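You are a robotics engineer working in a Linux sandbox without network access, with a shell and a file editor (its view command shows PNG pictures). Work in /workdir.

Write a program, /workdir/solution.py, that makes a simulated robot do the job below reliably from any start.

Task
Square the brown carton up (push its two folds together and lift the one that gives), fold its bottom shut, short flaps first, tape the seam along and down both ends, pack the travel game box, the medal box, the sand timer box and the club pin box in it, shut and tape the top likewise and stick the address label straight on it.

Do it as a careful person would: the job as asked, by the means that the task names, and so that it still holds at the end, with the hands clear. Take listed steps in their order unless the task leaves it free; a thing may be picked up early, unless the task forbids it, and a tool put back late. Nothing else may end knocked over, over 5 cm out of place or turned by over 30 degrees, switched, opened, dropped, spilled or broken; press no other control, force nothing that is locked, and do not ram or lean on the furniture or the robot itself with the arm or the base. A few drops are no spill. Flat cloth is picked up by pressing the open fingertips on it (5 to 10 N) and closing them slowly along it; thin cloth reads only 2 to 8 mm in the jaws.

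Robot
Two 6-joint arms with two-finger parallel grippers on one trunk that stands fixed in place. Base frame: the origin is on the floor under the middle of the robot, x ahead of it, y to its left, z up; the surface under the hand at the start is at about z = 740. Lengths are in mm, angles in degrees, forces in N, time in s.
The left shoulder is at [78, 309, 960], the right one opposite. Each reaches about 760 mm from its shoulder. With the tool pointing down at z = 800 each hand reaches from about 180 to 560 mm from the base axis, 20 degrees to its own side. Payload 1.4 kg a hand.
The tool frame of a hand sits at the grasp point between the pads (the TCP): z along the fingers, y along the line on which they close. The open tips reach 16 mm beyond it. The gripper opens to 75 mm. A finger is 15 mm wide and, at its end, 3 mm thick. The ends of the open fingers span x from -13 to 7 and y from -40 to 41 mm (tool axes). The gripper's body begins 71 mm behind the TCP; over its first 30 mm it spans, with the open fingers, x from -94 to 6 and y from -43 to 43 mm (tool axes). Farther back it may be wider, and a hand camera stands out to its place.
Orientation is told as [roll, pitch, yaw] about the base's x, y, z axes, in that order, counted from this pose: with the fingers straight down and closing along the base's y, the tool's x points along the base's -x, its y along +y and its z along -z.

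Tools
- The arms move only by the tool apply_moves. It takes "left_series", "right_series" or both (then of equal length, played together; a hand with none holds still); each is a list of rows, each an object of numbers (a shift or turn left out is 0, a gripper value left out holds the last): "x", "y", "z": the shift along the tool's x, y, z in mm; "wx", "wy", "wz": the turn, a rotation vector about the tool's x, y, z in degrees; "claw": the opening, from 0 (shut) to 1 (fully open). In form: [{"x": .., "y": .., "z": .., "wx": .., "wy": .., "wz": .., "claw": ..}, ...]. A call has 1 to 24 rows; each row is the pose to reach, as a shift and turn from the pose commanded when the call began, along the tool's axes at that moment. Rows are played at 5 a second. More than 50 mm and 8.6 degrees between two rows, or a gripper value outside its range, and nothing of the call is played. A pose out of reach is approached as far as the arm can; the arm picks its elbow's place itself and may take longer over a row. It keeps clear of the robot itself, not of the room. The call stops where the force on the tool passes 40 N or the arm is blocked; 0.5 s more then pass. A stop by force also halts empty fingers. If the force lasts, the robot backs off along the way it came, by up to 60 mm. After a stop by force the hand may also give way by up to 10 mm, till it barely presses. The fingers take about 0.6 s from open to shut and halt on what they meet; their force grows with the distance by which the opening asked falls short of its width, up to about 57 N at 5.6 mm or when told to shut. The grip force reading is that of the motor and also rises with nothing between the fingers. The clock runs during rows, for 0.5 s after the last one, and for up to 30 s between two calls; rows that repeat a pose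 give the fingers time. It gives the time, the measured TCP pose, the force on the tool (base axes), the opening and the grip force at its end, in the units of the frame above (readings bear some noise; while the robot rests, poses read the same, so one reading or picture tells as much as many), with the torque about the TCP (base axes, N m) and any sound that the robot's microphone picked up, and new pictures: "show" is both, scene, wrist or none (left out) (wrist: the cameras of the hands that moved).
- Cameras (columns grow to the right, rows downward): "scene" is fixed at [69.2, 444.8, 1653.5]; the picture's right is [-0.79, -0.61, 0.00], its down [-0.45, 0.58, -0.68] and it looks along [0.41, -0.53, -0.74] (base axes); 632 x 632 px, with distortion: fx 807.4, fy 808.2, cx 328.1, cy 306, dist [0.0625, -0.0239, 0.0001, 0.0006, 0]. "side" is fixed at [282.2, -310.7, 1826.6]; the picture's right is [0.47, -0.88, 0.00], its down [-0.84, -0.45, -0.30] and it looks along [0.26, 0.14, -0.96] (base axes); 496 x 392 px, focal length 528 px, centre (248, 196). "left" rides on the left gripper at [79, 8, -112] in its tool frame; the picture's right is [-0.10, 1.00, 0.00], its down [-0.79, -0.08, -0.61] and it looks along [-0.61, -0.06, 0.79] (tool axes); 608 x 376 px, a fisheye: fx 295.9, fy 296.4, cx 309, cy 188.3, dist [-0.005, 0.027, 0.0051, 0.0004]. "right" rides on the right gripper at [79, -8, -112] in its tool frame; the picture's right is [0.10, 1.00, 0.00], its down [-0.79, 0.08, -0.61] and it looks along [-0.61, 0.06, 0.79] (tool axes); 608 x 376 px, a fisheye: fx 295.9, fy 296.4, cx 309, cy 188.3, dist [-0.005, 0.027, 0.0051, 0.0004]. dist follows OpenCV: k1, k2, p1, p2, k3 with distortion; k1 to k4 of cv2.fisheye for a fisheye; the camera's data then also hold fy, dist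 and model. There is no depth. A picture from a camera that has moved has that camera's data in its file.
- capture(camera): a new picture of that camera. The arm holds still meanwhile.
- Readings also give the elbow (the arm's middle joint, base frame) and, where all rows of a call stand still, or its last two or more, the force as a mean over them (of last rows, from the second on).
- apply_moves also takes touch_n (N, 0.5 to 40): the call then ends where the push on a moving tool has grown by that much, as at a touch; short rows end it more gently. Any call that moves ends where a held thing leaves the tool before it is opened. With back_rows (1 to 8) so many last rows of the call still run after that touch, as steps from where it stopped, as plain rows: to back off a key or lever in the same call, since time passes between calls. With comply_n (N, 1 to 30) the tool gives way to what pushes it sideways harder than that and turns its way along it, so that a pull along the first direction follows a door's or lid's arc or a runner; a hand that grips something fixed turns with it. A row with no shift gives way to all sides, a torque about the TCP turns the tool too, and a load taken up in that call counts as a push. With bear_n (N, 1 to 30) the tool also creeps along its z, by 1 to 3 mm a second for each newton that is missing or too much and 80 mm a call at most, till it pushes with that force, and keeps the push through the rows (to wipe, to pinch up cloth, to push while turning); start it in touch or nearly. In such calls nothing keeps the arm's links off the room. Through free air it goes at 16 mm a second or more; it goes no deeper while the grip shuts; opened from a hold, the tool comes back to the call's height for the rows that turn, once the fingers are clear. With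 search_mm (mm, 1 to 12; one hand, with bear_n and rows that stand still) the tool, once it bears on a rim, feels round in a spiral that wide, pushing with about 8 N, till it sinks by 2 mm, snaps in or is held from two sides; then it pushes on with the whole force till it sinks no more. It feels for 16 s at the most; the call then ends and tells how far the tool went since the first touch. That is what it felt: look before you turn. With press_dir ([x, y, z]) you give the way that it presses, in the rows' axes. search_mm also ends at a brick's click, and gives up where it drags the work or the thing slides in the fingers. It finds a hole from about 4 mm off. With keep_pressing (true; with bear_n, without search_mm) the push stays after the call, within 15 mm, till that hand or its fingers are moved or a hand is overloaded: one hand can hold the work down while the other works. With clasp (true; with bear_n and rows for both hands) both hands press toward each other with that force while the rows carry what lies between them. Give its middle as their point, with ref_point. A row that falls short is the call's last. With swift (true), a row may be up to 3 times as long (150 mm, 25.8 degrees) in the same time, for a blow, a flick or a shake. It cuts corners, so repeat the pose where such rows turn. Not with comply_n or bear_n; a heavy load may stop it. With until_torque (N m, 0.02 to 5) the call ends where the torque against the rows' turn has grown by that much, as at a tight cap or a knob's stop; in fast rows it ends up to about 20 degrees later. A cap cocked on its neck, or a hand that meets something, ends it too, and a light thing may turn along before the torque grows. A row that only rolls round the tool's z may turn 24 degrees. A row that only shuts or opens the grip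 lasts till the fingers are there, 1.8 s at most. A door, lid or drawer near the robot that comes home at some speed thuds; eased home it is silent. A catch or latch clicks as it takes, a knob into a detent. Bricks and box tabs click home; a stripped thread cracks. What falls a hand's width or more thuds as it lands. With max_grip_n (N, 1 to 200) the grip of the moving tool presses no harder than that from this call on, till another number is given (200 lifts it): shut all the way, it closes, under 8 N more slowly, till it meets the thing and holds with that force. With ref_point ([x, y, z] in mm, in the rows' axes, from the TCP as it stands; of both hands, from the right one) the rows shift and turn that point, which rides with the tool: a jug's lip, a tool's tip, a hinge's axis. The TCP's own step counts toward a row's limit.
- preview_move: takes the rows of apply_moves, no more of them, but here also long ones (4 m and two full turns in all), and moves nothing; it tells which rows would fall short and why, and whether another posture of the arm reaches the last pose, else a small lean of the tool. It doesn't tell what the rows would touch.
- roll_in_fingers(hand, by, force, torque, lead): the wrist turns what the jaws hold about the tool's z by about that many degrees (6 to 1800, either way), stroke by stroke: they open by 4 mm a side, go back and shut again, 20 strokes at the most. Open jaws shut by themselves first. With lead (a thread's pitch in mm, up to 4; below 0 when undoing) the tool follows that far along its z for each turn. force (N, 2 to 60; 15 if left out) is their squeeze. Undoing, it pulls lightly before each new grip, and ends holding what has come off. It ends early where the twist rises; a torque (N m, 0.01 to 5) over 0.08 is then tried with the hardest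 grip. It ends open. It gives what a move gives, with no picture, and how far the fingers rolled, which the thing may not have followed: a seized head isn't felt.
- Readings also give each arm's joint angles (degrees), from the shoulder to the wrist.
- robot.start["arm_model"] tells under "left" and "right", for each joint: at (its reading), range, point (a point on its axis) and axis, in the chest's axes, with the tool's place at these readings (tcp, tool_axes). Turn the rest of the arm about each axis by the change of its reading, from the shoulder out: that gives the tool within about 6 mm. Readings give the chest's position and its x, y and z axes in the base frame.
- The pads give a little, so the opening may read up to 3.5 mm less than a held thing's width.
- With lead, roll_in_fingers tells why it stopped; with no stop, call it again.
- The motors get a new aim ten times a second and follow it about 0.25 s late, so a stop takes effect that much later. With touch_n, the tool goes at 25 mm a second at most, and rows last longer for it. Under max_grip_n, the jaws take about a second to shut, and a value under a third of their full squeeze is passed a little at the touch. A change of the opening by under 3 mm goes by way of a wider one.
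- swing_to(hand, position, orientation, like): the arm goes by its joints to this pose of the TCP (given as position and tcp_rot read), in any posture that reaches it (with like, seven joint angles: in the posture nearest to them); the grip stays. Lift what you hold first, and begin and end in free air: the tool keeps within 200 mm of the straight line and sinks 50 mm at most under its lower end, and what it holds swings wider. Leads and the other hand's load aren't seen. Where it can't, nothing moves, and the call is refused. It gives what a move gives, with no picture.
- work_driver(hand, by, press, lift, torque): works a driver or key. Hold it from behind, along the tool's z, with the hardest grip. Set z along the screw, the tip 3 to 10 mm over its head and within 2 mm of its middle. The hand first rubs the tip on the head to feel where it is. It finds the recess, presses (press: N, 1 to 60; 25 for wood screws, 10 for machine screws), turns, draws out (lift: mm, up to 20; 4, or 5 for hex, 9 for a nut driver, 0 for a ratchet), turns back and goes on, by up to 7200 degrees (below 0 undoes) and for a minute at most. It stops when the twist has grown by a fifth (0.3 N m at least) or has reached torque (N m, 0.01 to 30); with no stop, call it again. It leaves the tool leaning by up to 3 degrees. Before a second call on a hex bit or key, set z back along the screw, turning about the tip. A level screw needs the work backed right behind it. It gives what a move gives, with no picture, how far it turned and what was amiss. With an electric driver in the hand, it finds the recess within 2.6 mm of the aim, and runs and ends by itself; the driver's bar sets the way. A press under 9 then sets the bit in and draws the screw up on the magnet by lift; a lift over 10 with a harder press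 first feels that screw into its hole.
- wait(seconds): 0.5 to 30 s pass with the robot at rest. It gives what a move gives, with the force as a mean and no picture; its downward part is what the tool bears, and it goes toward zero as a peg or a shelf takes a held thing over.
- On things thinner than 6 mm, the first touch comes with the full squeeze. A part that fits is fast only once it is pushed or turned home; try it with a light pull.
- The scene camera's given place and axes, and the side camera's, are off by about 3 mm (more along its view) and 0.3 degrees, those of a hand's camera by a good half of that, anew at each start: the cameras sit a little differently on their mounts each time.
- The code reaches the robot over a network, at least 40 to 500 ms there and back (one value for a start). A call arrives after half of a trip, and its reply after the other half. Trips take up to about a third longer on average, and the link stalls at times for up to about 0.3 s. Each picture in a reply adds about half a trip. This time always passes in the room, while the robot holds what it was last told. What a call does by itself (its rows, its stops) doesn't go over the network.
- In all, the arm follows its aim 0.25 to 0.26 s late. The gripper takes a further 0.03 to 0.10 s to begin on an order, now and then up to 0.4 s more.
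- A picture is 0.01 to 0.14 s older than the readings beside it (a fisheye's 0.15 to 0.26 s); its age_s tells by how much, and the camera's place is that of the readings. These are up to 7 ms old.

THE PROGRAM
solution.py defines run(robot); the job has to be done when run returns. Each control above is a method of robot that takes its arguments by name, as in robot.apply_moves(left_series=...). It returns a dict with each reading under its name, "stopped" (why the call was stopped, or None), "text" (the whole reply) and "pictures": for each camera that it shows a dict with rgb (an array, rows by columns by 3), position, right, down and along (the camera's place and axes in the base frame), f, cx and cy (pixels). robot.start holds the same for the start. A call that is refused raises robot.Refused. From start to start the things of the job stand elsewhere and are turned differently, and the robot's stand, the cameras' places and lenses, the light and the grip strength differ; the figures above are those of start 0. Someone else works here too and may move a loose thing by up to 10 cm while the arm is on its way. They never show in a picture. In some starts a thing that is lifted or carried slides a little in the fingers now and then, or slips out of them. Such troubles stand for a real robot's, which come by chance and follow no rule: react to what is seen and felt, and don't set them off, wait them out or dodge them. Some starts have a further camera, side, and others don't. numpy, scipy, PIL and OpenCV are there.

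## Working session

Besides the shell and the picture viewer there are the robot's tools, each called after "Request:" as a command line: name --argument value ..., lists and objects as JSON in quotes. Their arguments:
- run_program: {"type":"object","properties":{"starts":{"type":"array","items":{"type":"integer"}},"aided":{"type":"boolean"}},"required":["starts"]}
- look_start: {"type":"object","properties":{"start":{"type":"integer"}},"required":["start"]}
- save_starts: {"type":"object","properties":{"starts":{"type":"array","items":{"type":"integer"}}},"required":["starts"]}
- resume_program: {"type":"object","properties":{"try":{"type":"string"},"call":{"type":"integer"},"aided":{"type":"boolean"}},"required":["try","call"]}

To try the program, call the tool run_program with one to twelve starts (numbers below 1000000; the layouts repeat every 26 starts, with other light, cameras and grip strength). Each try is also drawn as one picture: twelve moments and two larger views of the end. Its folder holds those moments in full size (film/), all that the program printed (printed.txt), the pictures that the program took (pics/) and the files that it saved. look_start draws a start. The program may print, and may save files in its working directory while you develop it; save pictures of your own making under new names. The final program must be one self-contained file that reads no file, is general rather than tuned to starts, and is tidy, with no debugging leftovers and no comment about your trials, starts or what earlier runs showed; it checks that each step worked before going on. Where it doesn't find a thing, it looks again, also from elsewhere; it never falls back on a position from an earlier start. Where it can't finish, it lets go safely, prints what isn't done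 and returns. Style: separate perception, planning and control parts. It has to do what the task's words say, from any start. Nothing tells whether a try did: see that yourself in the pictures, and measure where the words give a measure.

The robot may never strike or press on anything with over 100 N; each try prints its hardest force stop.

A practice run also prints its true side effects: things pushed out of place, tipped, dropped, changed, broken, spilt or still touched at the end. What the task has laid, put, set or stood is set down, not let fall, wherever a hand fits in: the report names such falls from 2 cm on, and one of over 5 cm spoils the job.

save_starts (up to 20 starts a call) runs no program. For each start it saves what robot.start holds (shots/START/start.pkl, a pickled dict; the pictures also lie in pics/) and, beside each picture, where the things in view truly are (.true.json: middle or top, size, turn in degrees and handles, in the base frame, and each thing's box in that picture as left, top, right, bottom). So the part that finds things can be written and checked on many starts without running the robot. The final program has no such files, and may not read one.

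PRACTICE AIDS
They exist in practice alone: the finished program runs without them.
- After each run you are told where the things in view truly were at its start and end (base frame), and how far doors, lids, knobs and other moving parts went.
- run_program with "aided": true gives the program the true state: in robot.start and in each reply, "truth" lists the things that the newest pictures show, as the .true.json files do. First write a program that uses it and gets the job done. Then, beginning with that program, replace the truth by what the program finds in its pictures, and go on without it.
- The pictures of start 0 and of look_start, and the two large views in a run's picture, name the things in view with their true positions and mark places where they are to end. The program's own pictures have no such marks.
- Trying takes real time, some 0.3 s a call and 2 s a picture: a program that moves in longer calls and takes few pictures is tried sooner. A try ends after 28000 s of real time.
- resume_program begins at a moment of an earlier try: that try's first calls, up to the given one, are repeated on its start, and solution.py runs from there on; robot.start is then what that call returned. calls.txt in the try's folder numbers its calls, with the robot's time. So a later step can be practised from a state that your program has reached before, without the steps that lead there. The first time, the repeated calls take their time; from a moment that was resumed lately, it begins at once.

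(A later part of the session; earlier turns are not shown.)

```bash
cd /workdir; sed -n 284,384p p/c_perception.py; cat p/m_control.py
```

```text
def sweep(thing, views, reach, step, turns, screens=()):
    """The thing where it matches best, shifted by up to reach and turned by one of the turns; and its score."""
    x, y = grid(*[np.arange(-reach, reach + 0.1, step)] * 2)
    shifts = np.column_stack([x, y, 0 * x])[np.hypot(x, y) <= reach + step / 2]
    options = [thing.nudged({"rz": turn}) for turn in turns]
    table = np.array([scores(option, views, shifts, step, screens) for option in options])
    i, j = np.unravel_index(table.argmax(), table.shape)
    return options[i].changed(T=shifted(options[i].T, shifts[j])), table[i, j]


def best_of(options, views, slack, screens=()):
    return max(options, key=lambda option: scores(option, views, np.zeros((1, 3)), slack, screens)[0])


def edge_equations(thing, keys, view, radius, screens):
    """Misses of a thing's edges in a view, and their slopes for the thing's keys and the camera's errors."""
    points, directions, parts = outline(thing, view, screens)
    seen = view.lookup(view.project(points))[2]
    points, directions, parts = points[seen], directions[seen], parts[seen]
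    if not len(points):
        return np.zeros(0), np.zeros((0, len(keys))), np.zeros((0, len(view.calibration.of(view.camera))))
    pixels, normals = view.project(points), view.normals(points, directions)
    pull = np.column_stack([((view.project(points + 0.1 * e) - pixels) * normals).sum(1) * 10 for e in np.eye(3)])
    back = np.array([inv(box.T) for box in thing.boxes()])
    by_thing = np.zeros((len(points), len(keys)))
    for column, key in enumerate(keys):
        motion = (np.array([box.T for box in thing.nudged({key: 0.1}).boxes()]) @ back)[parts]
        moved = np.einsum("nij,nj->ni", motion[:, :3, :3], points) + motion[:, :3, 3]
        by_thing[:, column] = ((moved - points) * pull).sum(1) * 10
    by_camera = [pull @ view.T[:3, :3], np.radians(np.cross(points - view.eye, pull) @ view.T[:3, :3])]
    if view.camera in HANDS:
        anchors, lines = view.posture(view.camera).joint_lines()
        by_joint = np.radians((np.cross(points[:, None] - anchors, pull[:, None]) * lines).sum(2))
        by_camera.append(by_joint @ view.calibration.basis(view.joints[view.camera]))
    return view.nearest_edges(pixels, normals, radius), by_thing, -np.hstack(by_camera)


def refine(things, spreads, views, radii, screens=(), calibrate=False):
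    """Least squares on the edges of things in all views.

    spreads tells for each thing what may change, and by about how much. With calibrate, the calibration is fitted
    along with them; it is then still to be accepted.
    """
    things, calibration = list(things), views[0].calibration
    own = ((0.8, 0.12), (0.4, 0.04)) if calibrate else ((2.0, 0.25), (0.7, 0.06))
    priors = [vec(*spread.values()) for spread in spreads] + [np.repeat(own[view.camera not in HANDS], 3) for view in views]
    ends = np.cumsum([0] + [len(prior) for prior in priors])
    block, shared = [slice(a, b) for a, b in zip(ends, ends[1:])], slice(ends[-1], None)
    firmness = block_diag(np.diag(np.concatenate(priors) ** -2), calibration.accepted[1] * (1 if calibrate else 1e8))
    origin = calibration.accepted[0] if calibrate else calibration.errors
    state = np.concatenate([np.zeros(ends[len(things)]), *[view.own_error for view in views], calibration.errors - origin])
    for radius in radii:
        misses, slopes = [], []
        for (i, thing), (k, view) in itertools.product(enumerate(things), enumerate(views)):
            others = [box for other in things if other is not thing for box in other.boxes()]
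            miss, by_thing, by_camera = edge_equations(thing, list(spreads[i]), view, radius, [*screens, *others])
            slope = np.zeros((len(miss), len(state)), np.float32)
            slope[:, block[i]], slope[:, block[k - len(views)]] = by_thing, by_camera[:, :6]
            slope[:, shared][:, Calibration.PARTS[view.camera]] = by_camera
            misses.append(miss[np.isfinite(miss)])
            slopes.append(slope[np.isfinite(miss)])
        miss, slope, step = np.concatenate(misses), np.vstack(slopes).astype(float), 0 * state
        for scale in np.maximum(1.0, radius / vec(1, 2, 3, 4)):
            weighted = slope.T * (0.15 / (1 + ((miss - slope @ step) / scale) ** 2) ** 2)
            normal = weighted @ slope + firmness
            step = np.linalg.solve(normal, weighted @ miss - firmness @ state)
        state = state + step
        things = [thing.nudged(dict(zip(spread, step[block[i]]))) for i, (thing, spread) in enumerate(zip(things, spreads))]
        if calibrate:
            calibration.errors = origin + state[shared]
            calibration.firmness = np.linalg.inv(np.linalg.inv(normal)[shared, shared])
        for k, view in enumerate(views):
            view.own_error = state[block[k - len(views)]]
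            view.update(remask=False)
    return things


def support(thing, views, screens=(), parts=None):
    """The share of a thing's visible outline (or of some of its parts') that lies on edges, and how much is visible."""
    found = visible = 0
    for view in views:
        points, directions, owners = outline(thing, view, screens)
        seen = view.lookup(view.project(points))[2] & (True if parts is None else np.isin(owners, parts))
        if seen.any():
            miss = view.nearest_edges(view.project(points[seen]), view.normals(points[seen], directions[seen]), 4)
            found += np.sum(np.abs(miss) < 1.2 + 0.8 * view.pixels_per_mm(points[seen]))
            visible += seen.sum()
    return found / max(visible, 1), visible


def align(hand, things, views):
    """A first guess at an arm's joint errors: those that put the things' outlines on the edges in its views."""
    views = [view for view in views if view.camera == hand]
    outlines = [[np.vstack(field) for field in zip(*(outline(thing, view, pitch=12.0)[:2] for thing in things))]
                for view in views]
    random = np.random.default_rng(0)
    mean, covariance = np.zeros(6), np.diag((1.5 * Calibration.JOINT_SPREAD) ** 2)
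    for slack, count in ((16, 2000), (12, 600), (9, 400), (7, 300), (5, 300), (4, 300)):
        errors = random.multivariate_normal(mean, covariance, count)
        total = sum(view.edge_score(view.project(points, view.camera_pose(errors)), view.normals(points, directions), slack)
                    for view, (points, directions) in zip(views, outlines))
# =============================================================================
# CONTROL
# =============================================================================
STIFFNESS = np.radians(vec(80, 80, 80, 10, 10, 10) * 1000)      # N mm for each degree that a joint gives
FRICTION_LAG = vec(0.11, 0.36, 0.26, 0.28, 0.2, 0.18)           # degrees by which a joint stays behind
NOTHING = np.zeros((0, 4))

Load = namedtuple("Load", "balls weight centre", defaults=[NOTHING, 0.0, np.zeros(3)])     # in the tool frame


class Stopped(Trouble):
    """The robot ended a move early."""


class Arms:
    """Moves the soft arms. Aims are true poses; commands allow for joint errors, friction, load and wanted force."""

    def __init__(self, robot, calibration):
        self.robot, self.calibration = robot, calibration
        self.reading, self.cameras = robot.start, list(robot.start["pictures"])
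        self.sounds = ""
        self.load = {hand: Load() for hand in HANDS}
        self.command, self.aim, self.lead, self.bias = {}, {}, {}, {}
        self.adrift = set()                                     # hands whose commanded pose is only roughly known
        for hand in HANDS:
            self.restart(hand)

    def measured(self, hand):
        roll_pitch_yaw = Rotation.from_euler("xyz", self.reading[hand + "_tcp_rot"], degrees=True)
        return pose(self.reading[hand + "_position"], roll_pitch_yaw.as_matrix() @ FINGERS_DOWN)

    def restart(self, hand):
        """Take the measured pose as the commanded one, as the robot does after a stop."""
        self.command[hand], self.aim[hand] = self.measured(hand), Aim(self.tool(hand))
        self.lead[hand], self.bias[hand] = np.zeros(6), np.zeros(3)

    def anchor(self, hand):
        """With the hand at rest in free air, tell its commanded pose from its readings, if that is in doubt."""
        if hand in self.adrift:
            load, q = self.load[hand], self.readings(hand)
            sag = Posture(hand, q).levers(load.centre)[:, 2] * load.weight / STIFFNESS
            self.command[hand] = self.measured(hand) @ inv(Posture(hand, q).tool) @ Posture(hand, q + sag + self.lead[hand]).tool
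            self.aim[hand], self.bias[hand] = Aim(self.tool(hand)), np.zeros(3)

    def let_up(self):
        """Stop pressing: aim both hands at where they are."""
        for hand in HANDS:
            self.aim[hand], self.bias[hand] = Aim(self.tool(hand)), np.zeros(3)
        self.play({hand: [self.aim[hand]] * 2 for hand in HANDS})

    def readings(self, hand):
        return np.delete(self.reading[hand + "_joint angles"], 2)

    def joints(self, hand):
        return self.readings(hand) + self.calibration.joints(hand, self.readings(hand))

    def tool(self, hand):
        return Posture(hand, self.joints(hand)).tool

    def opening(self, hand):
        return max(0.0, self.reading[hand + "_width"])

    def shape(self, hand, opening=None):
        return np.vstack([hand_balls(hand, self.opening(hand) if opening is None else opening), self.load[hand].balls])

    def balls(self, hand):
        return whole_arm(hand, self.joints(hand), self.shape(hand))

    def point(self, hand):
        """Where the working point of a hand is."""
        return apply(self.tool(hand), self.aim[hand].point)

    def miss(self, hand):
        """From the working point to where it should be."""
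        return apply(self.aim[hand].T, self.aim[hand].point) - self.point(hand)

    def push(self, hand):
        """The force that a hand puts on the world at its working point, from how far its joints have given."""
        posture, load = Posture(hand, self.joints(hand)), self.load[hand]
        torque = (joint_angles(hand, self.command[hand]) - self.lead[hand] - self.readings(hand)) * STIFFNESS
        torque = np.nan_to_num(torque) - posture.levers(load.centre)[:, 2] * load.weight
        trust = 1 / (FRICTION_LAG * STIFFNESS)
        return np.linalg.lstsq(posture.levers(self.aim[hand].point) * trust[:, None], torque * trust, rcond=None)[0]

    def commands(self, hand, aims):
        """The poses to command for a series of aims."""
        load = self.load[hand]
        q = joint_angles(hand, np.array([shifted(aim.T, self.bias[hand]) for aim in aims]))
        if np.any(joint_margin(q) < -4):
            raise Trouble(f"a pose is out of the {hand} arm's reach")
        before = joint_angles(hand, self.aim[hand].T)
        result = []
        for aim, angles in zip(aims, q):
            posture = Posture(hand, angles)
            torque = posture.levers(aim.point) @ aim.force + posture.levers(load.centre)[:, 2] * load.weight
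            moved = np.nan_to_num(joint_angles(hand, aim.T) - before)
            self.lead[hand] = np.clip(self.lead[hand] + 0.7 * moved, -FRICTION_LAG, FRICTION_LAG)
            before = before + moved
            result.append(angles - self.calibration.joints(hand, angles) + torque / STIFFNESS + self.lead[hand])
        return list(Posture(hand, np.clip(result, JOINT_LOW + 1, JOINT_HIGH - 1)).tool)

    def play(self, paths, openings=None, **options):
        """Play one series of aims for each hand, together, one aim a row."""
        count = max(len(path) for path in paths.values())
        wanted = {hand: [self.command[hand]] + self.commands(hand, path + path[-1:] * (count - len(path)))
                  for hand, path in paths.items()}
        rows = {hand: [] for hand in paths}
        for i in range(count):
            parts = max(math.ceil(max(distance(*w[i:i + 2]) / 49, angle_between(*w[i:i + 2]) / 8.4, 1)) for w in wanted.values())
            for hand, w in wanted.items():
                rows[hand] += [blend(w[i], w[i + 1], (k + 1) / parts) for k in range(parts)]
        for first in range(0, len(next(iter(rows.values()))), 24):
            self.send({hand: series[first:first + 24] for hand, series in rows.items()}, openings or {}, options)
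        self.aim.update({hand: path[-1] for hand, path in paths.items()})

    def send(self, poses, openings, options):
        arguments = {}
        for hand, series in poses.items():
            steps = inv(self.command[hand]) @ np.array(series)
            claw = {"claw": float(np.clip(openings[hand] / FULL_OPENING, 0, 1))} if hand in openings else {}
            arguments[hand + "_series"] = [dict(zip(("x", "y", "z", "wx", "wy", "wz"), row), **claw)
                                           for row in np.hstack([steps[:, :3, 3], rotation_vector(steps)]).tolist()]
        try:
            self.take(self.robot.apply_moves(**arguments, **options))
        except self.robot.Refused as refusal:
            raise Trouble(f"a move was refused: {refusal}") from refusal
        self.command.update({hand: series[-1] for hand, series in poses.items()})
        stopped, text = self.reading["stopped"], self.reading["text"]
        if stopped or "out of reach" in text:
            hands = [hand for hand in HANDS if stopped or f"{hand} hand out of reach" in text] or poses
            self.adrift.update(hands)
            shortfalls = re.findall(r"short by ([\d.]+) mm and ([\d.]+) degrees", text)
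            if stopped or any(float(mm) + 3 * float(degrees) > 25 for mm, degrees in shortfalls):
                for hand in hands:
                    self.restart(hand)
                raise Stopped(stopped or "a row was out of reach")

    def take(self, reply):
        self.reading = reply
        self.sounds += " ".join(line for line in reply["text"].splitlines() if "heard" in line)

    def move(self, goals, step=40.0, spin=7.5, rest=0, openings=None, **options):
        """Move hands in straight lines through their aims, by at most step mm and spin degrees a row."""
        goals = {hand: aims if isinstance(aims, list) else [aims] for hand, aims in goals.items()}
        paths = {hand: [self.aim[hand]] for hand in goals}
        for k in range(max(len(aims) for aims in goals.values())):
            legs = {hand: (paths[hand][-1], aims[min(k, len(aims) - 1)]) for hand, aims in goals.items()}
            count = max(math.ceil(max(distance(a.T, b.T) / step, angle_between(a.T, b.T) / spin,
                                      norm(a.force - b.force) * 3 / step, 1)) for a, b in legs.values())
            for hand, (a, b) in legs.items():
                paths[hand] += [a.toward(b, (i + 1) / count) for i in range(count)]
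        rows = {hand: path[1:] + path[-1:] * rest for hand, path in paths.items()}
        for tries_left in range(5, -1, -1):
            try:
                return self.play(rows, openings, **options)
            except Stopped as stop:                             # a flap that gets away from the fingers is no loss
                if "held thing" not in str(stop) or any(self.load[hand].weight for hand in HANDS) or not tries_left:
                    raise
                with contextlib.suppress(Stopped):              # the fingers go on best while the hands are still
                    self.send({hand: [self.command[hand]] * 2 for hand in goals}, openings or {}, options)
                rows = {hand: path[-1:] * 2 for hand, path in paths.items()}

    def servo(self, goals, step=8.0, gain=0.7, firm=True, **options):
        """Move, then add part of each hand's miss to its later commands; unless firm, not along its force."""
        self.move(goals, step, **options)
        misses = {hand: self.miss(hand) for hand in goals}
        for hand, miss in misses.items():
            along = 0 * X if firm else unit(self.aim[hand].force)
            self.bias[hand] = np.clip(self.bias[hand] + gain * (miss - along * (miss @ along)), -25, 25)
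        return misses

    def settle(self, goals, step=20.0, within=1.5, **options):
        """Move in free air until the hands are truly at their aims."""
        for _ in range(4):
            if max(norm(miss) for miss in self.servo(goals, step, **options).values()) < within:
                return
            goals = {hand: self.aim[hand] for hand in goals}

    def travel(self, hand, aim, boxes, opening=None):
        """Take a hand to an aim by any free way. The fingers go to the opening at the start."""
        self.anchor(hand)
        goal = joint_angles(hand, aim.T)
        if joint_margin(goal) < 0:
            raise Trouble(f"a place is out of the {hand} arm's reach")
        shape = self.shape(hand) if opening is None else np.vstack([self.shape(hand), hand_balls(hand, opening)])
        corners = route(hand, self.joints(hand), goal, shape, boxes, self.balls(OTHER[hand]))
        path = []
        for a, b in zip(corners, corners[1:]):
            T = Posture(hand, np.linspace(a, b, 21)).tool
            count = math.ceil(20 * max((distance(T[:-1], T[1:]) / 44).max(), (angle_between(T[:-1], T[1:]) / 7.6).max(), 0.05))
            path += [Aim(T, point=aim.point) for T in Posture(hand, np.linspace(a, b, count + 1)[1:]).tool]
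        self.bias[hand] = np.zeros(3)
        self.play({hand: path + path[-1:]}, None if opening is None else {hand: opening})
        if hand in self.adrift:
            self.anchor(hand)
            self.adrift.remove(hand)
            self.move({hand: path[-1]}, rest=1)

    def feel(self, hands, height):
        """Learn from hands whose working points rest on a surface at this height."""
        for hand in hands:
            self.calibration.touched(hand, self.readings(hand), self.aim[hand].point, height)

    def grip(self, hand, opening, force=200):
        self.play({hand: [self.aim[hand]] * 3}, {hand: opening}, max_grip_n=force)

    def wait(self, seconds):
        for part in np.diff(np.append(np.arange(0, seconds, 30), seconds)):
            self.take(self.robot.wait(seconds=float(part)))

    def look(self, *cameras, bare=False):
        """New views from those of the cameras that are there; unless bare, what the hands hold is masked."""
        joints = {hand: self.readings(hand) for hand in HANDS}
        shapes = {hand: (self.opening(hand), NOTHING if bare else self.load[hand].balls) for hand in HANDS}
        return [View(camera, self.robot.capture(camera=camera)["pictures"][camera], joints, shapes, self.calibration)
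                for camera in cameras if camera in self.cameras]
```

```bash
cd /workdir; sed -n 1,300p p/y_steps.py
```

```text
# =============================================================================
# THE JOB: its steps
# =============================================================================
class Job(Workplace):
    def __init__(self, robot):
        super().__init__(robot)
        self.place = self.spot = None                        # where the carton is worked on, and where it is turned
        self.seams = 0
        self.labelling = None

    def flap(self, wall):
        return self.carton.angles[wall, UPPER]

    def lay_out(self):
        """Choose where to work, clear that part of the table, and bring the flat carton to where it can be squared."""
        fixed = self.boxes(CARTON, *Item.SIZES)
        if self.place is None:
            place = work_place(self.carton, self.things[LABEL], self.table, fixed)
            self.place, self.spot = place, turning_place(place, self.table, fixed)
        for _ in range(5):
            flat, stop = squaring_place(self.carton, self.spot, self.table, fixed)
            #D log("place", *[(c.centre[:2], round(c.yaw)) for c in (self.place, self.spot, flat, stop)])
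            self.clear(track(self.carton, stop)[:-1] + track(stop, flat) + squaring_zones(flat, self.spot)
                       + turning_zones(self.spot) + [work_zone(self.place), shadow(self.place)])
            if apart(flat, self.carton) < 0.1:
                return
            self.slide(stop)
        raise Trouble("the flat carton does not get to its place")

    def slide(self, goal):
        """Draw the carton to a place with two fingertips on its top."""
        arms, plan = self.arms, Slide(self.carton, goal, self.boxes(CARTON))
        self.approach(CARTON, {hand: plan.aim(hand, self.carton).off(plan.above * Z) for hand in HANDS}, dict.fromkeys(HANDS, 0))
        start, end = self.carton, between(self.carton, goal, 1)
        arms.move({hand: [plan.aim(hand, start).off(3 * Z), plan.aim(hand, start)] for hand in HANDS}, step=12, rest=1)
        self.things[CARTON], self.doubts[CARTON] = end, [start, between(start, end, 0.7)]
        count = math.ceil(apart(start, end) / 40)
        for k in range(count + 1):
            here, there = between(start, end, min(k, count - 1) / count), between(start, end, min(k + 1, count) / count)
            arms.servo({hand: plan.aim(hand, there, here) for hand in HANDS}, 10, firm=False)
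        arms.move({hand: [plan.aim(hand, end).off(up * Z) for up in (0, plan.above)] for hand in HANDS}, step=15)
        self.observe(CARTON)

    def drag(self, goal, walls):
        """Draw the standing carton to a place by one of these walls' flaps."""
        arms, plan = self.arms, Dragging(self.carton, goal, walls, self.boxes(CARTON))
        hand = plan.hand
        self.watch(self.carton.centre, [OTHER[hand]], aside=45, span=380)
        self.approach(CARTON, {hand: plan.aim(self.carton, plan.ABOVE)}, {hand: plan.OPENING}, cameras=HANDS)
        start, end = self.carton, between(self.carton, goal, 1)
        beyond = between(start, end, 1.08)
        arms.settle({hand: plan.aim(start, plan.ABOVE - 10)}, within=3)
        arms.move({hand: plan.aim(start)}, step=15)
        arms.grip(hand, 0, 25)
        self.things[CARTON], self.doubts[CARTON] = end, [start]
        arms.move({hand: [plan.aim(between(start, beyond, share), 2) for share in (0, 0.25, 0.5, 0.75, 1)]}, step=12, spin=4)
        arms.servo({hand: plan.aim(beyond)})
        arms.grip(hand, plan.OPENING)
        arms.move({hand: plan.aim(end, plan.ABOVE)}, step=20)
        self.observe(CARTON, {} if self.seams else {"skew": range(74, 107, 8)})

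    def draw(self, goal):
        """Draw the squared carton to a place: by a flap if one stands upright, or else by its top."""
        self.clear([work_zone(goal)])
        upright = [wall for wall in WALLS if not self.carton.lying and abs(self.flap(wall)) < 15]
        if upright:
            self.drag(goal, upright)
        else:
            self.slide(goal)

    def bring(self, goal, within=40.0):
        """Have the squared carton at a place."""
        for _ in range(3):
            if apart(self.carton, goal) >= within:
                self.draw(goal)
        if apart(self.carton, goal) >= within:
            raise Trouble("the carton does not get to its place")

    def square(self):
        """Push the folds together, lift the one that gives, and bend the walls past square so that they stay."""
        if self.carton.flat:
            self.lay_out()
        arms, plan = self.arms, Squaring(self.carton, self.boxes(CARTON))
        skew = self.carton.angles["skew"]
        outward = {hand: -SIDE[hand] * self.carton.T[:3, 0] for hand in HANDS}
        self.approach(CARTON, {hand: plan.aim(hand, self.carton, skew).off(14 * outward[hand] + 40 * Z) for hand in HANDS},
                      dict.fromkeys(HANDS, 0))
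        carton = self.carton

        def aims(skew, share=1.0, back=(0.0, 0.0), up=0.0):
            shifts = {"left": back[0] * outward["left"], "right": back[1] * outward["right"] + up * Z}
            planned = {hand: plan.aim(hand, carton, skew, share) for hand in HANDS}
            return {hand: aim._replace(T=shifted(aim.T, shifts[hand])) for hand, aim in planned.items()}

        def through(stages, **options):
            arms.move({hand: [stage[hand] for stage in stages] for hand in HANDS}, **options)

        beside = aims(skew, 0, (10, 16))
        arms.settle({hand: aim.off(8 * Z) for hand, aim in beside.items()}, within=2.5)
        if carton.flat:
            arms.move({hand: touch(apply(aim.T, TIP) * [1, 1, 0] + TABLE * Z, aim.T[:3, :3], -Z, 3) for hand, aim in beside.items()},
                      step=6, rest=2)
            #D log("   rise", [round(arms.point(hand)[2] - TABLE, 1) for hand in HANDS], plan.style)
            arms.feel(HANDS, TABLE)
        through([{hand: aim.off(3 * Z) for hand, aim in stage.items()} for stage in (beside, aims(skew, 0, (0, 16)))], step=6)
        self.doubts[CARTON] = [carton.skewed(60)]
        first = [skew] + [angle for angle in plan.FORCES[0] if skew + 2 < angle <= plan.OPEN]
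        for up, share in ((0, 1.0), (-2, 1.1), (1.5, 1.2)):
            arms.move(aims(skew, 0, (0, 16), up), step=8)
            arms.settle({"right": aims(skew, 0, (0, 16), up)["right"]}, within=1)
            through([aims(skew, 0, (0, -9), up)], step=6, rest=1)
            through([aims(angle, share, up=up) for angle in first[:2]], step=6, rest=3)
            through([aims(angle, share, up=up) for angle in first[1:] or first], step=8)
            #D log("   square", up, *[(arms.miss(h), arms.push(h)) for h in HANDS])
            if arms.miss("left") @ outward["left"] > 20:
                raise Trouble("the left fingers have slid over the fold")
            if arms.miss("right") @ outward["left"] < 10:
                break
            through([aims(angle, 0.5, up=up) for angle in first[::-1]], step=10)
        else:
            raise Trouble("the carton does not open")
        through([aims(angle) for angle in (*plan.FORCES[0], plan.BACKED) if angle > first[-1]], step=9)
        #D log("   backed", *[(arms.miss(h), arms.push(h)) for h in HANDS])
        arms.move({"left": [arms.aim["left"].off(0 * Z), arms.aim["left"].off(70 * outward["left"] + 60 * Z)]}, step=20)
        arms.move({"right": [aims(angle)["right"] for angle in range(plan.BACKED + 5, plan.OVER + 1, 5)]}, step=14)
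        #D log("   over", arms.miss("right"), arms.push("right"))
        arms.wait(40)
        arms.move({"right": [aims(angle, 0.5)["right"] for angle in range(plan.OVER, 90, -5)]}, step=14)
        arms.move({"right": [arms.aim["right"].off(shift) for shift in (12 * outward["right"] + 2 * Z, 30 * outward["right"] + 35 * Z)]}, step=8)
        self.things[CARTON], self.doubts[CARTON] = carton.skewed(88), [carton]
        self.watch(self.carton.centre)
        self.observe(CARTON, {"skew": ANY_SKEW})
        if self.carton.angles["skew"] < 80:
            raise Trouble("the carton does not stay square")

    def roll(self):
        """Clasp the carton, give it a quarter turn and set it down at the turning place; or first draw it there."""
        try:
            arms, plan = self.arms, Clasping(self.carton, self.spot, self.boxes(CARTON), taped=self.seams > 0)
        except Trouble:
            self.clear(turning_zones(self.spot) + [work_zone(self.place)])
            return self.draw(self.spot)
        self.approach(CARTON, {hand: plan.aim(hand, self.carton, back=30) for hand in HANDS}, plan.opening)
        start, path = self.carton, rolling(self.carton, self.spot)
        arms.settle({hand: plan.aim(hand, start, back=8) for hand in HANDS}, within=2.5)
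        arms.move({hand: [plan.aim(hand, start, back=-2), plan.aim(hand, start, 1)] for hand in HANDS}, step=5)
        #D log("   clasp", [plan.R[h].T.ravel() for h in HANDS], *[(arms.miss(h), arms.push(h)) for h in HANDS])
        end = between(start.rolled(), self.spot, 1)
        self.things[CARTON], self.doubts[CARTON] = end, [start, between(start, end, 1)]
        for first, last in ((1, 2), (2, 5), (5, 8), (8, 11), (11, 14)):
            arms.servo({hand: [plan.aim(hand, place, 1, lifted=True) for place in path[first:last]] for hand in HANDS}, 15, 0.5, firm=False)
            #D if last in (2, 8, 14): arms.look("scene"); log("   roll", last, *[arms.miss(h) for h in HANDS], path[last - 1].centre, truth_of(CARTON))
        low = path[-1].changed(T=shifted(path[-1].T, 2 * Z))
        arms.move({hand: [plan.aim(hand, low, 1), plan.aim(hand, low, back=4), plan.aim(hand, low, back=30)] for hand in HANDS}, step=10)
        self.observe(CARTON, {} if self.seams else {"skew": range(58, 125, 8)})

    def turn(self, rolls):
        """Roll the carton on until it has made this many quarter turns."""
        for _ in range(6):
            if self.carton.rolls < rolls:
                self.roll()
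        if self.carton.rolls < rolls:
            raise Trouble("the carton does not turn over")

    def true_up(self):
        """Clasp the standing carton and shear it past square, so that it springs back square."""
        arms, plan = self.arms, Folding(self.carton, SHORT, self.boxes(CARTON), floppy=True)
        self.approach(CARTON, plan.clasp(self.carton, back=25), plan.opening, {"skew": ANY_SKEW})
        carton, skew = self.carton, self.carton.angles["skew"]
        over = 90 + 0.8 * (90 - skew - np.clip(90 - skew, -5, 5))
        arms.settle(plan.clasp(carton, back=8), within=2.5)
        for angle, force in ((skew, 0), (skew, 2), ((skew + over) / 2, 2.5), (over, 2.5), (over, 2.5), (90, 2), (90, 0)):
            arms.servo(plan.clasp(carton.sheared(angle), force), firm=False)
        self.things[CARTON], self.doubts[CARTON] = carton.sheared(90), [carton]
        arms.move(plan.clasp(self.carton, back=25), step=12)
        self.observe(CARTON, {"skew": ANY_SKEW})

    def fold(self, walls):
        """Fold two opposite flaps so far that they stay well inward."""
        if min(map(self.flap, walls)) > 35:
            return
        floppy = walls == SHORT and not self.seams
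        self.bring(self.spot if floppy else self.place, 40 if floppy else 25)
        for _ in range(3):
            if floppy and abs(self.carton.angles["skew"] - 90) > 5.5:
                self.true_up()
        arms, plan = self.arms, Folding(self.carton, walls, self.boxes(CARTON), floppy)
        pushers = [hand for hand in (OTHER[plan.fork], plan.fork) if self.flap(plan.wall[hand]) <= 35]
        self.approach(CARTON, plan.aims(pushers[0], self.carton, 0, back=25), plan.opening, flaps(walls))
        for pusher in pushers:
            self.push_flap(plan, pusher, floppy)
        arms.move({hand: arms.aim[hand].off(-15 * self.carton.flap_point(wall, 0, 0)[2] + 25 * Z) for hand, wall in plan.wall.items()}, 15)
        self.watch(lid_point(self.carton, 0, 0))
        self.observe(CARTON, flaps(walls))
        if min(map(self.flap, walls)) <= 35:
            raise Trouble("a flap does not stay folded")

    def push_flap(self, plan, pusher, floppy):
        arms, carton, wall = self.arms, self.carton, plan.wall[pusher]
        start = self.flap(wall)
        arms.bias.update(dict.fromkeys(HANDS, 0 * Z))
        arms.servo(plan.aims(pusher, carton, min(start, 0), back=18), step=15)
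        arms.servo(plan.aims(pusher, carton, start, back=4))
        arms.servo(plan.aims(pusher, carton, start + 3, 0.5))
        angle = start + 8
        for _ in range(18):
            if floppy:
                carton = carton.sheared((carton.angles["skew"] + 90) / 2)
            misses = arms.servo(plan.aims(pusher, carton, angle, min(1, 0.5 + (angle - start) / 30)))
            #D log("   fold", round(angle), *[(misses[h], arms.push(h)) for h in HANDS])
            if angle >= plan.last:
                break
            if misses[pusher] @ carton.flap_point(wall, angle, 0)[2] < 6:
                angle = min(plan.last, angle + (7 if angle < 20 else 11))
        arms.wait(5)
        #D arms.look("scene"); log("      ", truth_of(CARTON))
        back = [plan.aims(pusher, carton, a) for a in np.arange(angle, 19, -10)] + [plan.aims(pusher, carton, 0, back=18)]
        arms.move({hand: [both[hand] for both in back] for hand in HANDS}, step=15, rest=1)
        self.things[CARTON] = carton.folded([wall], 0.58 * angle)

    def crease(self, wall):
        """Pinch a short flap to its wall, so that it stays level."""
        arms, plan = self.arms, Creasing(self.carton, wall, self.boxes(CARTON))
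        hand = plan.hand
        self.approach(CARTON, {hand: plan.aim(self.carton, plan.ABOVE, plan.WIDE, 8)}, {hand: plan.WIDE})
        carton = self.carton
        arms.settle({hand: plan.aim(carton, plan.ABOVE - 10, plan.WIDE, 8)})
        for height, force in ((25, 3), (0, 5), (-20, 5), (-plan.DEPTH, 4)):
            arms.servo({hand: plan.aim(carton, height, plan.WIDE, 8 if height >= 0 else 4, force)}, 10, 0.5)
            #D log("   crease", height, arms.miss(hand), arms.push(hand))
        for opening, force in ((50, 3), (36, 2), (24, 1), (plan.NARROW, 0)):
            arms.move({hand: plan.aim(carton, -plan.DEPTH, opening, 3.5, force)}, rest=1, openings={hand: opening}, max_grip_n=25)
        #D log("   pinch", arms.miss(hand), arms.push(hand), arms.opening(hand)); arms.look("scene"); log("      ", truth_of(CARTON))
        arms.wait(3)
        arms.move({hand: plan.aim(carton, -plan.DEPTH, 40, 6)}, rest=1, openings={hand: 40}, max_grip_n=200)
        arms.move({hand: plan.aim(carton, plan.ABOVE, 40, 8)}, step=15)
        self.things[CARTON] = carton.folded([wall], 92)

    def fold_short_flaps(self):
        self.fold(SHORT)
        for wall in SHORT:
            if self.flap(wall) < 84:
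                self.crease(wall)
        self.watch(lid_point(self.carton, 0, 0))
        self.observe(CARTON, flaps(SHORT))
        if min(map(self.flap, SHORT)) < 80:
            raise Trouble("a short flap does not stay down")

    def right_gun(self):
        """If the gun has fallen on an edge or on its back, lay it down as it should lie."""
        for _ in range(4):
            if self.things[GUN].upright:
                return
            self.carry(GUN, righting(self.things[GUN], self.table, self.boxes(GUN)), spare=FULL_OPENING)
            self.search(GUN)
        raise Trouble("the tape gun does not lie down")

    def ready_gun(self):
        """Have the gun lie so that the right hand can take it for taping."""
        self.right_gun()
        gun = self.things[GUN]
        q = joint_angles("right", shifted(gun.T @ TAPING_GRASP, np.outer((0, 50), Z)))
        if joint_margin(q).min() < 6 or room_of("right", q, working_shape("right", 50), self.boxes(GUN)).min() < 5:
            self.shift(GUN, turning_gun(gun, self.table, self.boxes(GUN), [work_zone(self.place)]))

    def tape(self):
        """Hold the long flaps down, and run the gun up one end, along the seam and down the other end."""
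        arms = self.arms
        self.ready_gun()
        self.bring(self.place)
        plan = Holding(self.carton, self.boxes(CARTON))
        self.watch(lid_point(self.carton, 0, 0), ["right"])
        self.approach(CARTON, {"left": plan.across(self.carton, 70)}, {"left": plan.OPENING}, cameras=HANDS)
        carton = self.carton
        arms.settle({"left": plan.across(carton, 62)})
        for up, force in ((45, 1), (30, 4), (15, 6), (4, 8), (0, plan.FORCE)):
            arms.servo({"left": plan.across(carton, up, force)}, gain=0.5, firm=False)
        #D log("   hold", arms.miss("left"), arms.push("left"))
        self.doubts[CARTON], self.things[CARTON] = [carton], carton.folded(WALLS, 90)
        self.observe(CARTON)
        if min(map(self.flap, LONG)) < 78 or arms.miss("left")[2] < -14:
            raise Trouble("the long flaps do not go down")
        carton = self.things[CARTON] = self.carton.folded(WALLS, 90)
        self.pick(GUN, "right", TAPING_GRASP, Gun.HANDLE_WIDTH)
        self.check_grasp("right")
        whole = self.lay_tape(plan, carton)
        self.watch(lid_point(carton, 0, 0), ["left"], aside=45, span=380)
        self.observe(CARTON, cameras=("scene", "left"))
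        if not whole or not shows_tape(self.carton, arms.look("scene", "left")):
            raise Trouble("the tape does not hold the lid from end to end")
        self.seams += 1

    def lay_tape(self, plan, carton):
        """Lay one strip, and tell whether it ran uncut from well down one end to well down the other."""
        arms, wall = self.arms, 4.9

        def roller(*place):
            return roller_aim(carton, self.held["right"].grasp, *place)

        def stroke(*places, **options):
```

```bash
cd /workdir; sed -n 300,520p p/y_steps.py; cat p/z_dev.py
```

```text
        def stroke(*places, **options):
            arms.servo({"right": [roller(*place) for place in places]}, 6, 0.6, firm=False, spin=4, **options)
            #D log("   tape", places[-1], arms.miss("right"), arms.push("right"), arms.miss("left"))

        beside = [(20, 12, 0), (60, 12, 0), (100, 12, 0), (103, 17, 30), (110, 17, 52), (132, 12, 52), (126, -60, 52), (130, -60, 35)]
        gun_arm = whole_arm("right", joint_angles("right", np.array([roller(*place).T for place in beside])), arms.shape("right"))
        plan.plan_aside(carton, self.boxes(CARTON), np.vstack(gun_arm))
        arms.travel("right", roller(-170, -55, 0), self.boxes())
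        self.check_grasp("right")
        arms.settle({"right": roller(-145, -55, 0)})
        arms.sounds = ""                                     # tape rips as it comes off the roll, and snaps as it is cut
        stroke((-130, -55, 0), (-126, -55, 0, (wall, 0)), rest=2)
        stroke((-126, -30, 0, (wall, 1)))
        cuts = arms.sounds.count("snap")
        stroke((-126, -8, 0, (4, 1)), (-126, 5, 0, (0, 1)), (-124, 24, 0, (0, 1)), rest=1)
        if "rip" not in arms.sounds:
            raise Trouble("the tape does not take on the carton's end")
        self.check_grasp("right")
        stroke((-106, 24, 0), (-102, 16, 0), rest=1)
        stroke((-102, 12.5, 0, (0, -2.5)), rest=1)
        stroke((-102, 12.5, 0, (0, -6.5)), rest=1)
        up = 12.5                                            # the roller's height over the lid, as it is felt
        for along in (-90, -60, -20, 20):
            up = np.clip(up - 0.6 * arms.miss("right")[2], 2, 18)
            stroke((along, up, 0, (1, -6)))
        held = arms.aim["left"]
        arms.move({"left": [held.off(0 * Z), held.off(14 * Z)]}, step=10)
        arms.travel("left", plan.aside(carton, 25), self.boxes(), 0)
        stroke((60, up, 0, (1, -6)))
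        arms.servo({"left": plan.aside(carton, 10)})
        arms.move({"left": [plan.aside(carton), plan.aside(carton, 0, plan.FORCE)]}, step=8, rest=1)
        stroke((80, up, 0, (1, -6)))
        stroke((100, up, 0, (1, -6)))
        stroke((100, 12.5, 0), (101, 18, 0))
        self.check_grasp("right")
        stroke((104, 18, 52))
        self.check_grasp("right")
        stroke((112, 17, 52), (132, 12, 52), (132, -15, 52), rest=1)
        stroke((126, -15, 52), (126, -15, 52, (-wall, 0)))
        stroke((126, -30, 52, (-wall, -1)))
        whole, lean = arms.sounds.count("snap") == cuts, 50
        stroke((126, -45, 52, (-wall, -1)))
        stroke((126, -62, 52, (-wall, -1)))
        while arms.sounds.rfind("snap") < arms.sounds.rfind("rip"):
            lean -= 5
            if lean < 10:
                raise Trouble("the tape does not cut")
            stroke((126 + max(0, 37 - lean) * 0.35, -62, lean, (-wall, 0)))
        arms.move({"right": [roller(140, -62, lean), roller(170, -55, lean), roller(170, 50, lean)]}, step=12)
        held = arms.aim["left"]
        arms.move({"left": [held.off(0 * Z), held.off(20 * Z)]}, step=12)
        return whole

    def put_gun_down(self):
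        if "right" in self.held:
            self.withdraw("left")
            self.put_back("right")
        self.right_gun()

    def pack(self, name):
        """Put an item in its slot, by way of other places on the table if no hand can do it at once."""
        self.bring(self.place)
        for _ in range(4):
            item = self.things[name]
            try:
                transfer, final = packing(item, self.carton, self.packed, self.table, self.boxes(name, CARTON))
            except Trouble:
                if not self.carton.holds(item) or name in self.lost:
                    raise
                break
            #D log("   packing", transfer.hand, final, round(transfer.cost), transfer.path[-1][:3, 3])
            if not final:
                self.shift(name, transfer)
                continue
            self.carry(name, transfer, spare=8, into=CARTON)
            self.things[name] = self.things[name].settled()
            with contextlib.suppress(Trouble):               # the walls may hide it
                self.observe(name, cameras=("scene", "side", transfer.hand))
            if self.carton.holds(self.things[name]):
                break
        else:
            raise Trouble(f"the {name} does not get into its slot")
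        self.packed[name] = self.things.pop(name)

    def return_gun(self):
        home = self.homes[GUN]
        for _ in range(4):
            self.right_gun()
            gun = self.things[GUN]
            if distance(gun.T, home.T) < 36 and angle_between(gun.T, home.T) < 23:
                return
            self.shift(GUN, homing(gun, home, self.boxes(GUN)))
        raise Trouble("the tape gun does not get back to its place")

    def take_label(self):
        """Take the label from the feeder by its free end."""
        self.bring(self.place)
        arms, plan = self.arms, Labelling(self.things[LABEL], self.carton, self.boxes(LABEL, CARTON))
        self.watch(self.things[LABEL].centre, ["right"])
        self.approach(LABEL, {"left": plan.take(self.things[LABEL].T, 45)}, {"left": plan.OPENING}, cameras=HANDS)
        label = self.things[LABEL]
        error, sight = self.seen_by("left", LABEL)[:3, 3] - label.centre, unit(label.centre - apply(arms.tool("left"), EYE))
        rise = (error - sight * (error @ sight))[2]          # seen from the side, its distance is unsure
        arms.settle({"left": plan.take(label.T, 28).off(rise * Z)})
        arms.move({"left": plan.take(label.T).off(rise * Z)}, step=8, rest=2)
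        arms.grip("left", 0)
        arms.move({"left": [plan.take(shifted(label.T, up * Z), back) for up, back in ((20, 4), (45, 24), (75, 35))]}, step=6)
        grasp = inv(label.T) @ plan.take(label.T).T
        in_hand, views = label.changed(T=arms.tool("left") @ inv(plan.straight_grasp)), arms.look("scene", "right")
        #D log("   label in hand", shows_label(in_hand, views), shows_label(label, views), truth_of(LABEL))
        if shows_label(label, views) > max(0.5, shows_label(in_hand, views)):
            self.lost.add(LABEL)
            raise Trouble("the label is still on the feeder")
        self.labelling, self.held["left"] = plan, Held(LABEL, grasp, 0.0)
        arms.load["left"] = Load(placed(inv(grasp), body(label) + [0, 0, -8, 0]))

    def lay_label(self):
        """Lay the label's far end on the lid, press it there, and let go of the free end."""
        arms, plan = self.arms, self.labelling
        self.approach(CARTON, {"right": plan.press(self.carton, 30, 0, 55), "left": plan.lay(self.carton, 70)}, dict.fromkeys(HANDS, 0))
        carton = self.carton
        arms.settle({"left": plan.lay(carton, 48, -6), "right": plan.press(carton, 30, 0, 55)})
        arms.move({"left": [plan.lay(carton, 33, -6), plan.lay(carton, 8)]}, step=6, rest=1)
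        self.dab(plan, carton, 30, 0, lift=False)
        arms.grip("left", 9)
        arms.load["left"] = Load()
        del self.held["left"]

    def press_label(self):
        """Dab the label down all over, and see that it lies straight on the lid."""
        arms, plan, carton = self.arms, self.labelling, self.carton
        if arms.aim["right"].force.any():
            arms.move({"left": plan.lay(carton, 10, 35)}, step=5)
            arms.move({"left": plan.lay(carton, 60, 80)}, step=15)
            arms.move({"right": [plan.press(carton, 30, 0), plan.press(carton, 30, 0, 12)]}, step=8)
        else:
            self.place_hands({"right": plan.press(carton, 30, 0, 30)}, {"right": 0})
        for along, across in ((12, 0), (-12, 0), (-36, 0), (-36, 18), (-36, -18), (38, -18), (38, 18)):
            self.dab(plan, carton, along, across)
        self.watch(lid_point(carton, 0, 0), ["right"])
        self.observe(CARTON, cameras=("scene", "right"))
        label = locate([Label(shifted(plan.goal(self.carton), 0.5 * Z))], arms.look("scene", "right"))
        #D log("   label", label and (label.centre, label.yaw), truth_of(LABEL), plan.goal(carton)[:3, 3], carton.yaw)
        if label is None or abs(wrap(label.yaw - self.carton.yaw, 180)) > 10:
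            raise Trouble("the label does not lie straight on the lid")

    def dab(self, plan, carton, along, across, lift=True):
        way = [(12, 0), (0, 0), (0, 5), (0, 5), (0, 5), (0, 0), (12, 0)]
        self.arms.move({"right": [plan.press(carton, along, across, *stage) for stage in way[:None if lift else 5]]}, step=10)

    def finish(self):
        for hand in HANDS:
            self.withdraw(hand)

    def recover(self):
        """After a trouble: back off, put down what is held, and look at things anew."""
        for hand in list(self.held):
            with contextlib.suppress(Trouble):
                self.check_held(hand)
        self.back_off()
        for hand in [hand for hand, held in self.held.items() if held.name != LABEL]:
            with contextlib.suppress(Trouble):
                self.put_back(hand)
        if self.things:
            open_on_top = not self.carton.lying and self.seams <= self.carton.rolls // 2
            self.search(CARTON, {**({} if self.seams else {"skew": ANY_SKEW}), **(flaps(WALLS) if open_on_top else {})})
            for name in self.lost & set(self.things):
                self.search(name)

    def attempt(self, step):
        """Do a step, starting afresh from what is seen each time that it fails."""
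        for _ in range(5):
            try:
                return step()
            except (Trouble, ValueError):
                #D log("TROUBLE", " > ".join(f"{f.name}:{f.lineno}" for f in traceback.extract_tb(sys.exc_info()[2])[1:]), sys.exc_info()[1]); Spy.troubles += 1; assert Spy.troubles <= RETRY
                with contextlib.suppress(Trouble, ValueError):
                    self.recover()
        return step()

    def let_go(self):
        """Put down what is held and take the hands clear, as far as that can be done."""
        with contextlib.suppress(Trouble, ValueError):
            self.back_off()
        for hand, action in itertools.product(HANDS, (self.put_back, self.withdraw)):
            with contextlib.suppress(Trouble, ValueError):
                if hand in self.held or action == self.withdraw:
                    action(hand)

    def steps(self):
        def shut(end):
            return [(f"fold the short flaps of the {end}", self.fold_short_flaps),
                    (f"fold the long flaps of the {end}", lambda: self.fold(LONG)), (f"tape the {end}", self.tape),
                    ("put the tape gun down", self.put_gun_down)]

        return [("find the things", self.survey), ("square the carton up", self.square),
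                ("stand it bottom up", lambda: self.turn(1)), *shut("bottom"), ("turn it over", lambda: self.turn(3)),
                *[(f"pack the {name}", lambda name=name: self.pack(name)) for name in Item.SIZES], *shut("top"),
                ("put the tape gun back", self.return_gun), ("take the label", self.take_label),
                ("lay the label on the lid", self.lay_label), ("press the label on", self.press_label),
                ("take the hands clear", self.finish)]


def run(robot):
    job = Job(robot)
    steps = job.steps()
    for done, (name, step) in enumerate(steps):
        try:
            job.attempt(step)
        except (Trouble, ValueError) as trouble:
            job.let_go()
            print(f"Could not {name}: {trouble}. Not done: {'; '.join(left for left, _ in steps[done:])}.")
            return
    print("The carton is packed, taped and labelled.")


# ---- DEV ----
import sys, builtins, pickle, glob, os, time, traceback
np.set_printoptions(precision=1, suppress=True, linewidth=200)
_LOG = open("log.txt", "a")
def log(*a): builtins.print(f"[{Spy.n}]", *a, file=_LOG, flush=True)
class Spy:
    troubles = 0; wall = {}; began = time.time(); n = 0; truth = {}; fresh = []; now = 0
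    def __init__(self, robot): self.robot, self.start, self.Refused = robot, robot.start, robot.Refused
    def __getattr__(self, name):
        def call(**k):
            t0 = time.time(); r = getattr(self.robot, name)(**k); w = Spy.wall.setdefault(name, [0, 0]); w[0] += 1; w[1] = round(w[1] + time.time() - t0, 1); Spy.n += 1; Spy.now = r.get("time", Spy.now)
            for t in r.get("truth") or []: Spy.truth[t["name"]] = t; Spy.fresh.append(t["name"])
            extra = [l for l in r["text"].split("\n") if l and not l.startswith(("stops so", "time", "left_", "right_", "chest", "left joints", "right joints", "taken"))]
            if extra and name != "capture": log("TEXT", extra)
            return r
        return call
_look = Arms.look
def truth_of(name):
    T = Spy.truth; f = lambda t: f"{t['centre']} {t.get('yaw')}"
    if name == "carton":
        walls = [T[k]["centre"] for k in ("brown carton", "brown carton back wall") if k in T]
        now = {"".join(w[0] if w != "back" else "k" for w in k.split()[2:]): round(t["now"]) for k, t in T.items() if "now" in t and "carton" in k}
        return f"{np.mean(walls, 0) if len(walls) == 2 else walls} {T.get('brown carton', {}).get('yaw')} " + " ".join(f"{k}{v}" for k, v in sorted(now.items()))
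    return [f(t) for k, t in T.items() if k == name]
def _spy_look(self, *cameras, **k):
    Spy.truth = {}
    n = Spy.n; views = _look(self, *cameras, **k)
    with open("views.pkl", "ab") as f:
        for i, v in enumerate(views):
            pickle.dump(dict(n=n + i + 1, first=n + 1, camera=v.camera, joints=v.joints, shapes=v.shapes, errors=(self.calibration.errors.copy(), self.calibration.firmness.astype(np.float32)), truth=dict(Spy.truth)), f)
    return views
Arms.look = _spy_look
_travel = Arms.travel
def _spy_travel(self, hand, *a, **k):
    _travel(self, hand, *a, **k)
    if VERBOSE > 1 or norm(self.miss(hand)) > 7: log("travel", hand, "miss", self.miss(hand), f"{angle_between(self.aim[hand].T, self.tool(hand)):.1f}")
Arms.travel = _spy_travel
def _pack(o):
    if isinstance(o, (Thing, Calibration, Labelling)): return ("@obj", type(o).__name__, _pack(o.__dict__))
    if isinstance(o, tuple) and hasattr(o, "_fields"): return ("@nt", type(o).__name__, _pack(list(o)))
    if isinstance(o, dict): return {k: _pack(v) for k, v in o.items() if k != "pictures"}
    if isinstance(o, (list, tuple)): return type(o)(_pack(v) for v in o)
    return o
def _unpack(o):
    if isinstance(o, tuple) and o and isinstance(o[0], str) and o[0] == "@obj":
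        t = object.__new__(globals()[o[1]]); t.__dict__.update(_unpack(o[2])); return t
    if isinstance(o, tuple) and o and isinstance(o[0], str) and o[0] == "@nt": return globals()[o[1]](*_unpack(o[2]))
    if isinstance(o, dict): return {k: _unpack(v) for k, v in o.items()}
    if isinstance(o, (list, tuple)): return type(o)(_unpack(v) for v in o)
    return o
def run(robot):
    spy = Spy(robot); job = Job(spy); first = 0; saved = {}
    if robot.start["time"] > 1:
        key = (round(robot.start["time"], 1), *np.round(robot.start["left_joint angles"]))
        best = None
        for f in sorted(glob.glob("/workdir/runs/*/steps.pkl"))[::-1]:
            try: saved = pickle.load(open(f, "rb"))
            except Exception: continue
            for n, v in saved.items():
                r = v[2].get("reading", {}) if len(v) == 3 else {}
                if "time" in r:
                    d = abs(r["time"] - robot.start["time"]) * 0.02 + sum(np.abs(np.subtract(r[h + "_joint angles"], robot.start[h + "_joint angles"])).max() for h in HANDS)
                    if best is None or d < best[0]: best = d, f, n, saved
            if best and best[0] < 0.01: break
        d, f, n, saved = best; log("resumed", f, n, round(d, 2))
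        saved = {k: v for k, v in saved.items() if k <= n}
        first, state, arms = _unpack(saved[n]); Spy.n = n; Spy.now = robot.start["time"]
        job.__dict__.update(state); job.arms.__dict__.update(arms); job.arms.calibration = job.calibration
    for i, (name, step) in list(enumerate(job.steps()))[first:first + STEPS if STEPS else STOP]:
        t0 = time.process_time(); log("==", i, name, f"t={Spy.now:.0f}")
        try: job.attempt(step) if hasattr(job, "attempt") else step()
        except Exception:
            log("FAILED", " > ".join(f"{f.name}:{f.lineno}" for f in traceback.extract_tb(sys.exc_info()[2])[1:]), repr(sys.exc_info()[1])); builtins.print("FAILED", name); return
        saved[Spy.n] = _pack((i + 1, {k: v for k, v in job.__dict__.items() if k != "arms"}, {k: v for k, v in job.arms.__dict__.items() if k not in ("robot", "calibration")}))
        pickle.dump(saved, open("steps.pkl", "wb")); log(f"   done, cpu {time.process_time() - t0:.0f} wall {time.time() - Spy.began:.0f}", Spy.wall)
    builtins.print("all done", Spy.n, Spy.now)
```

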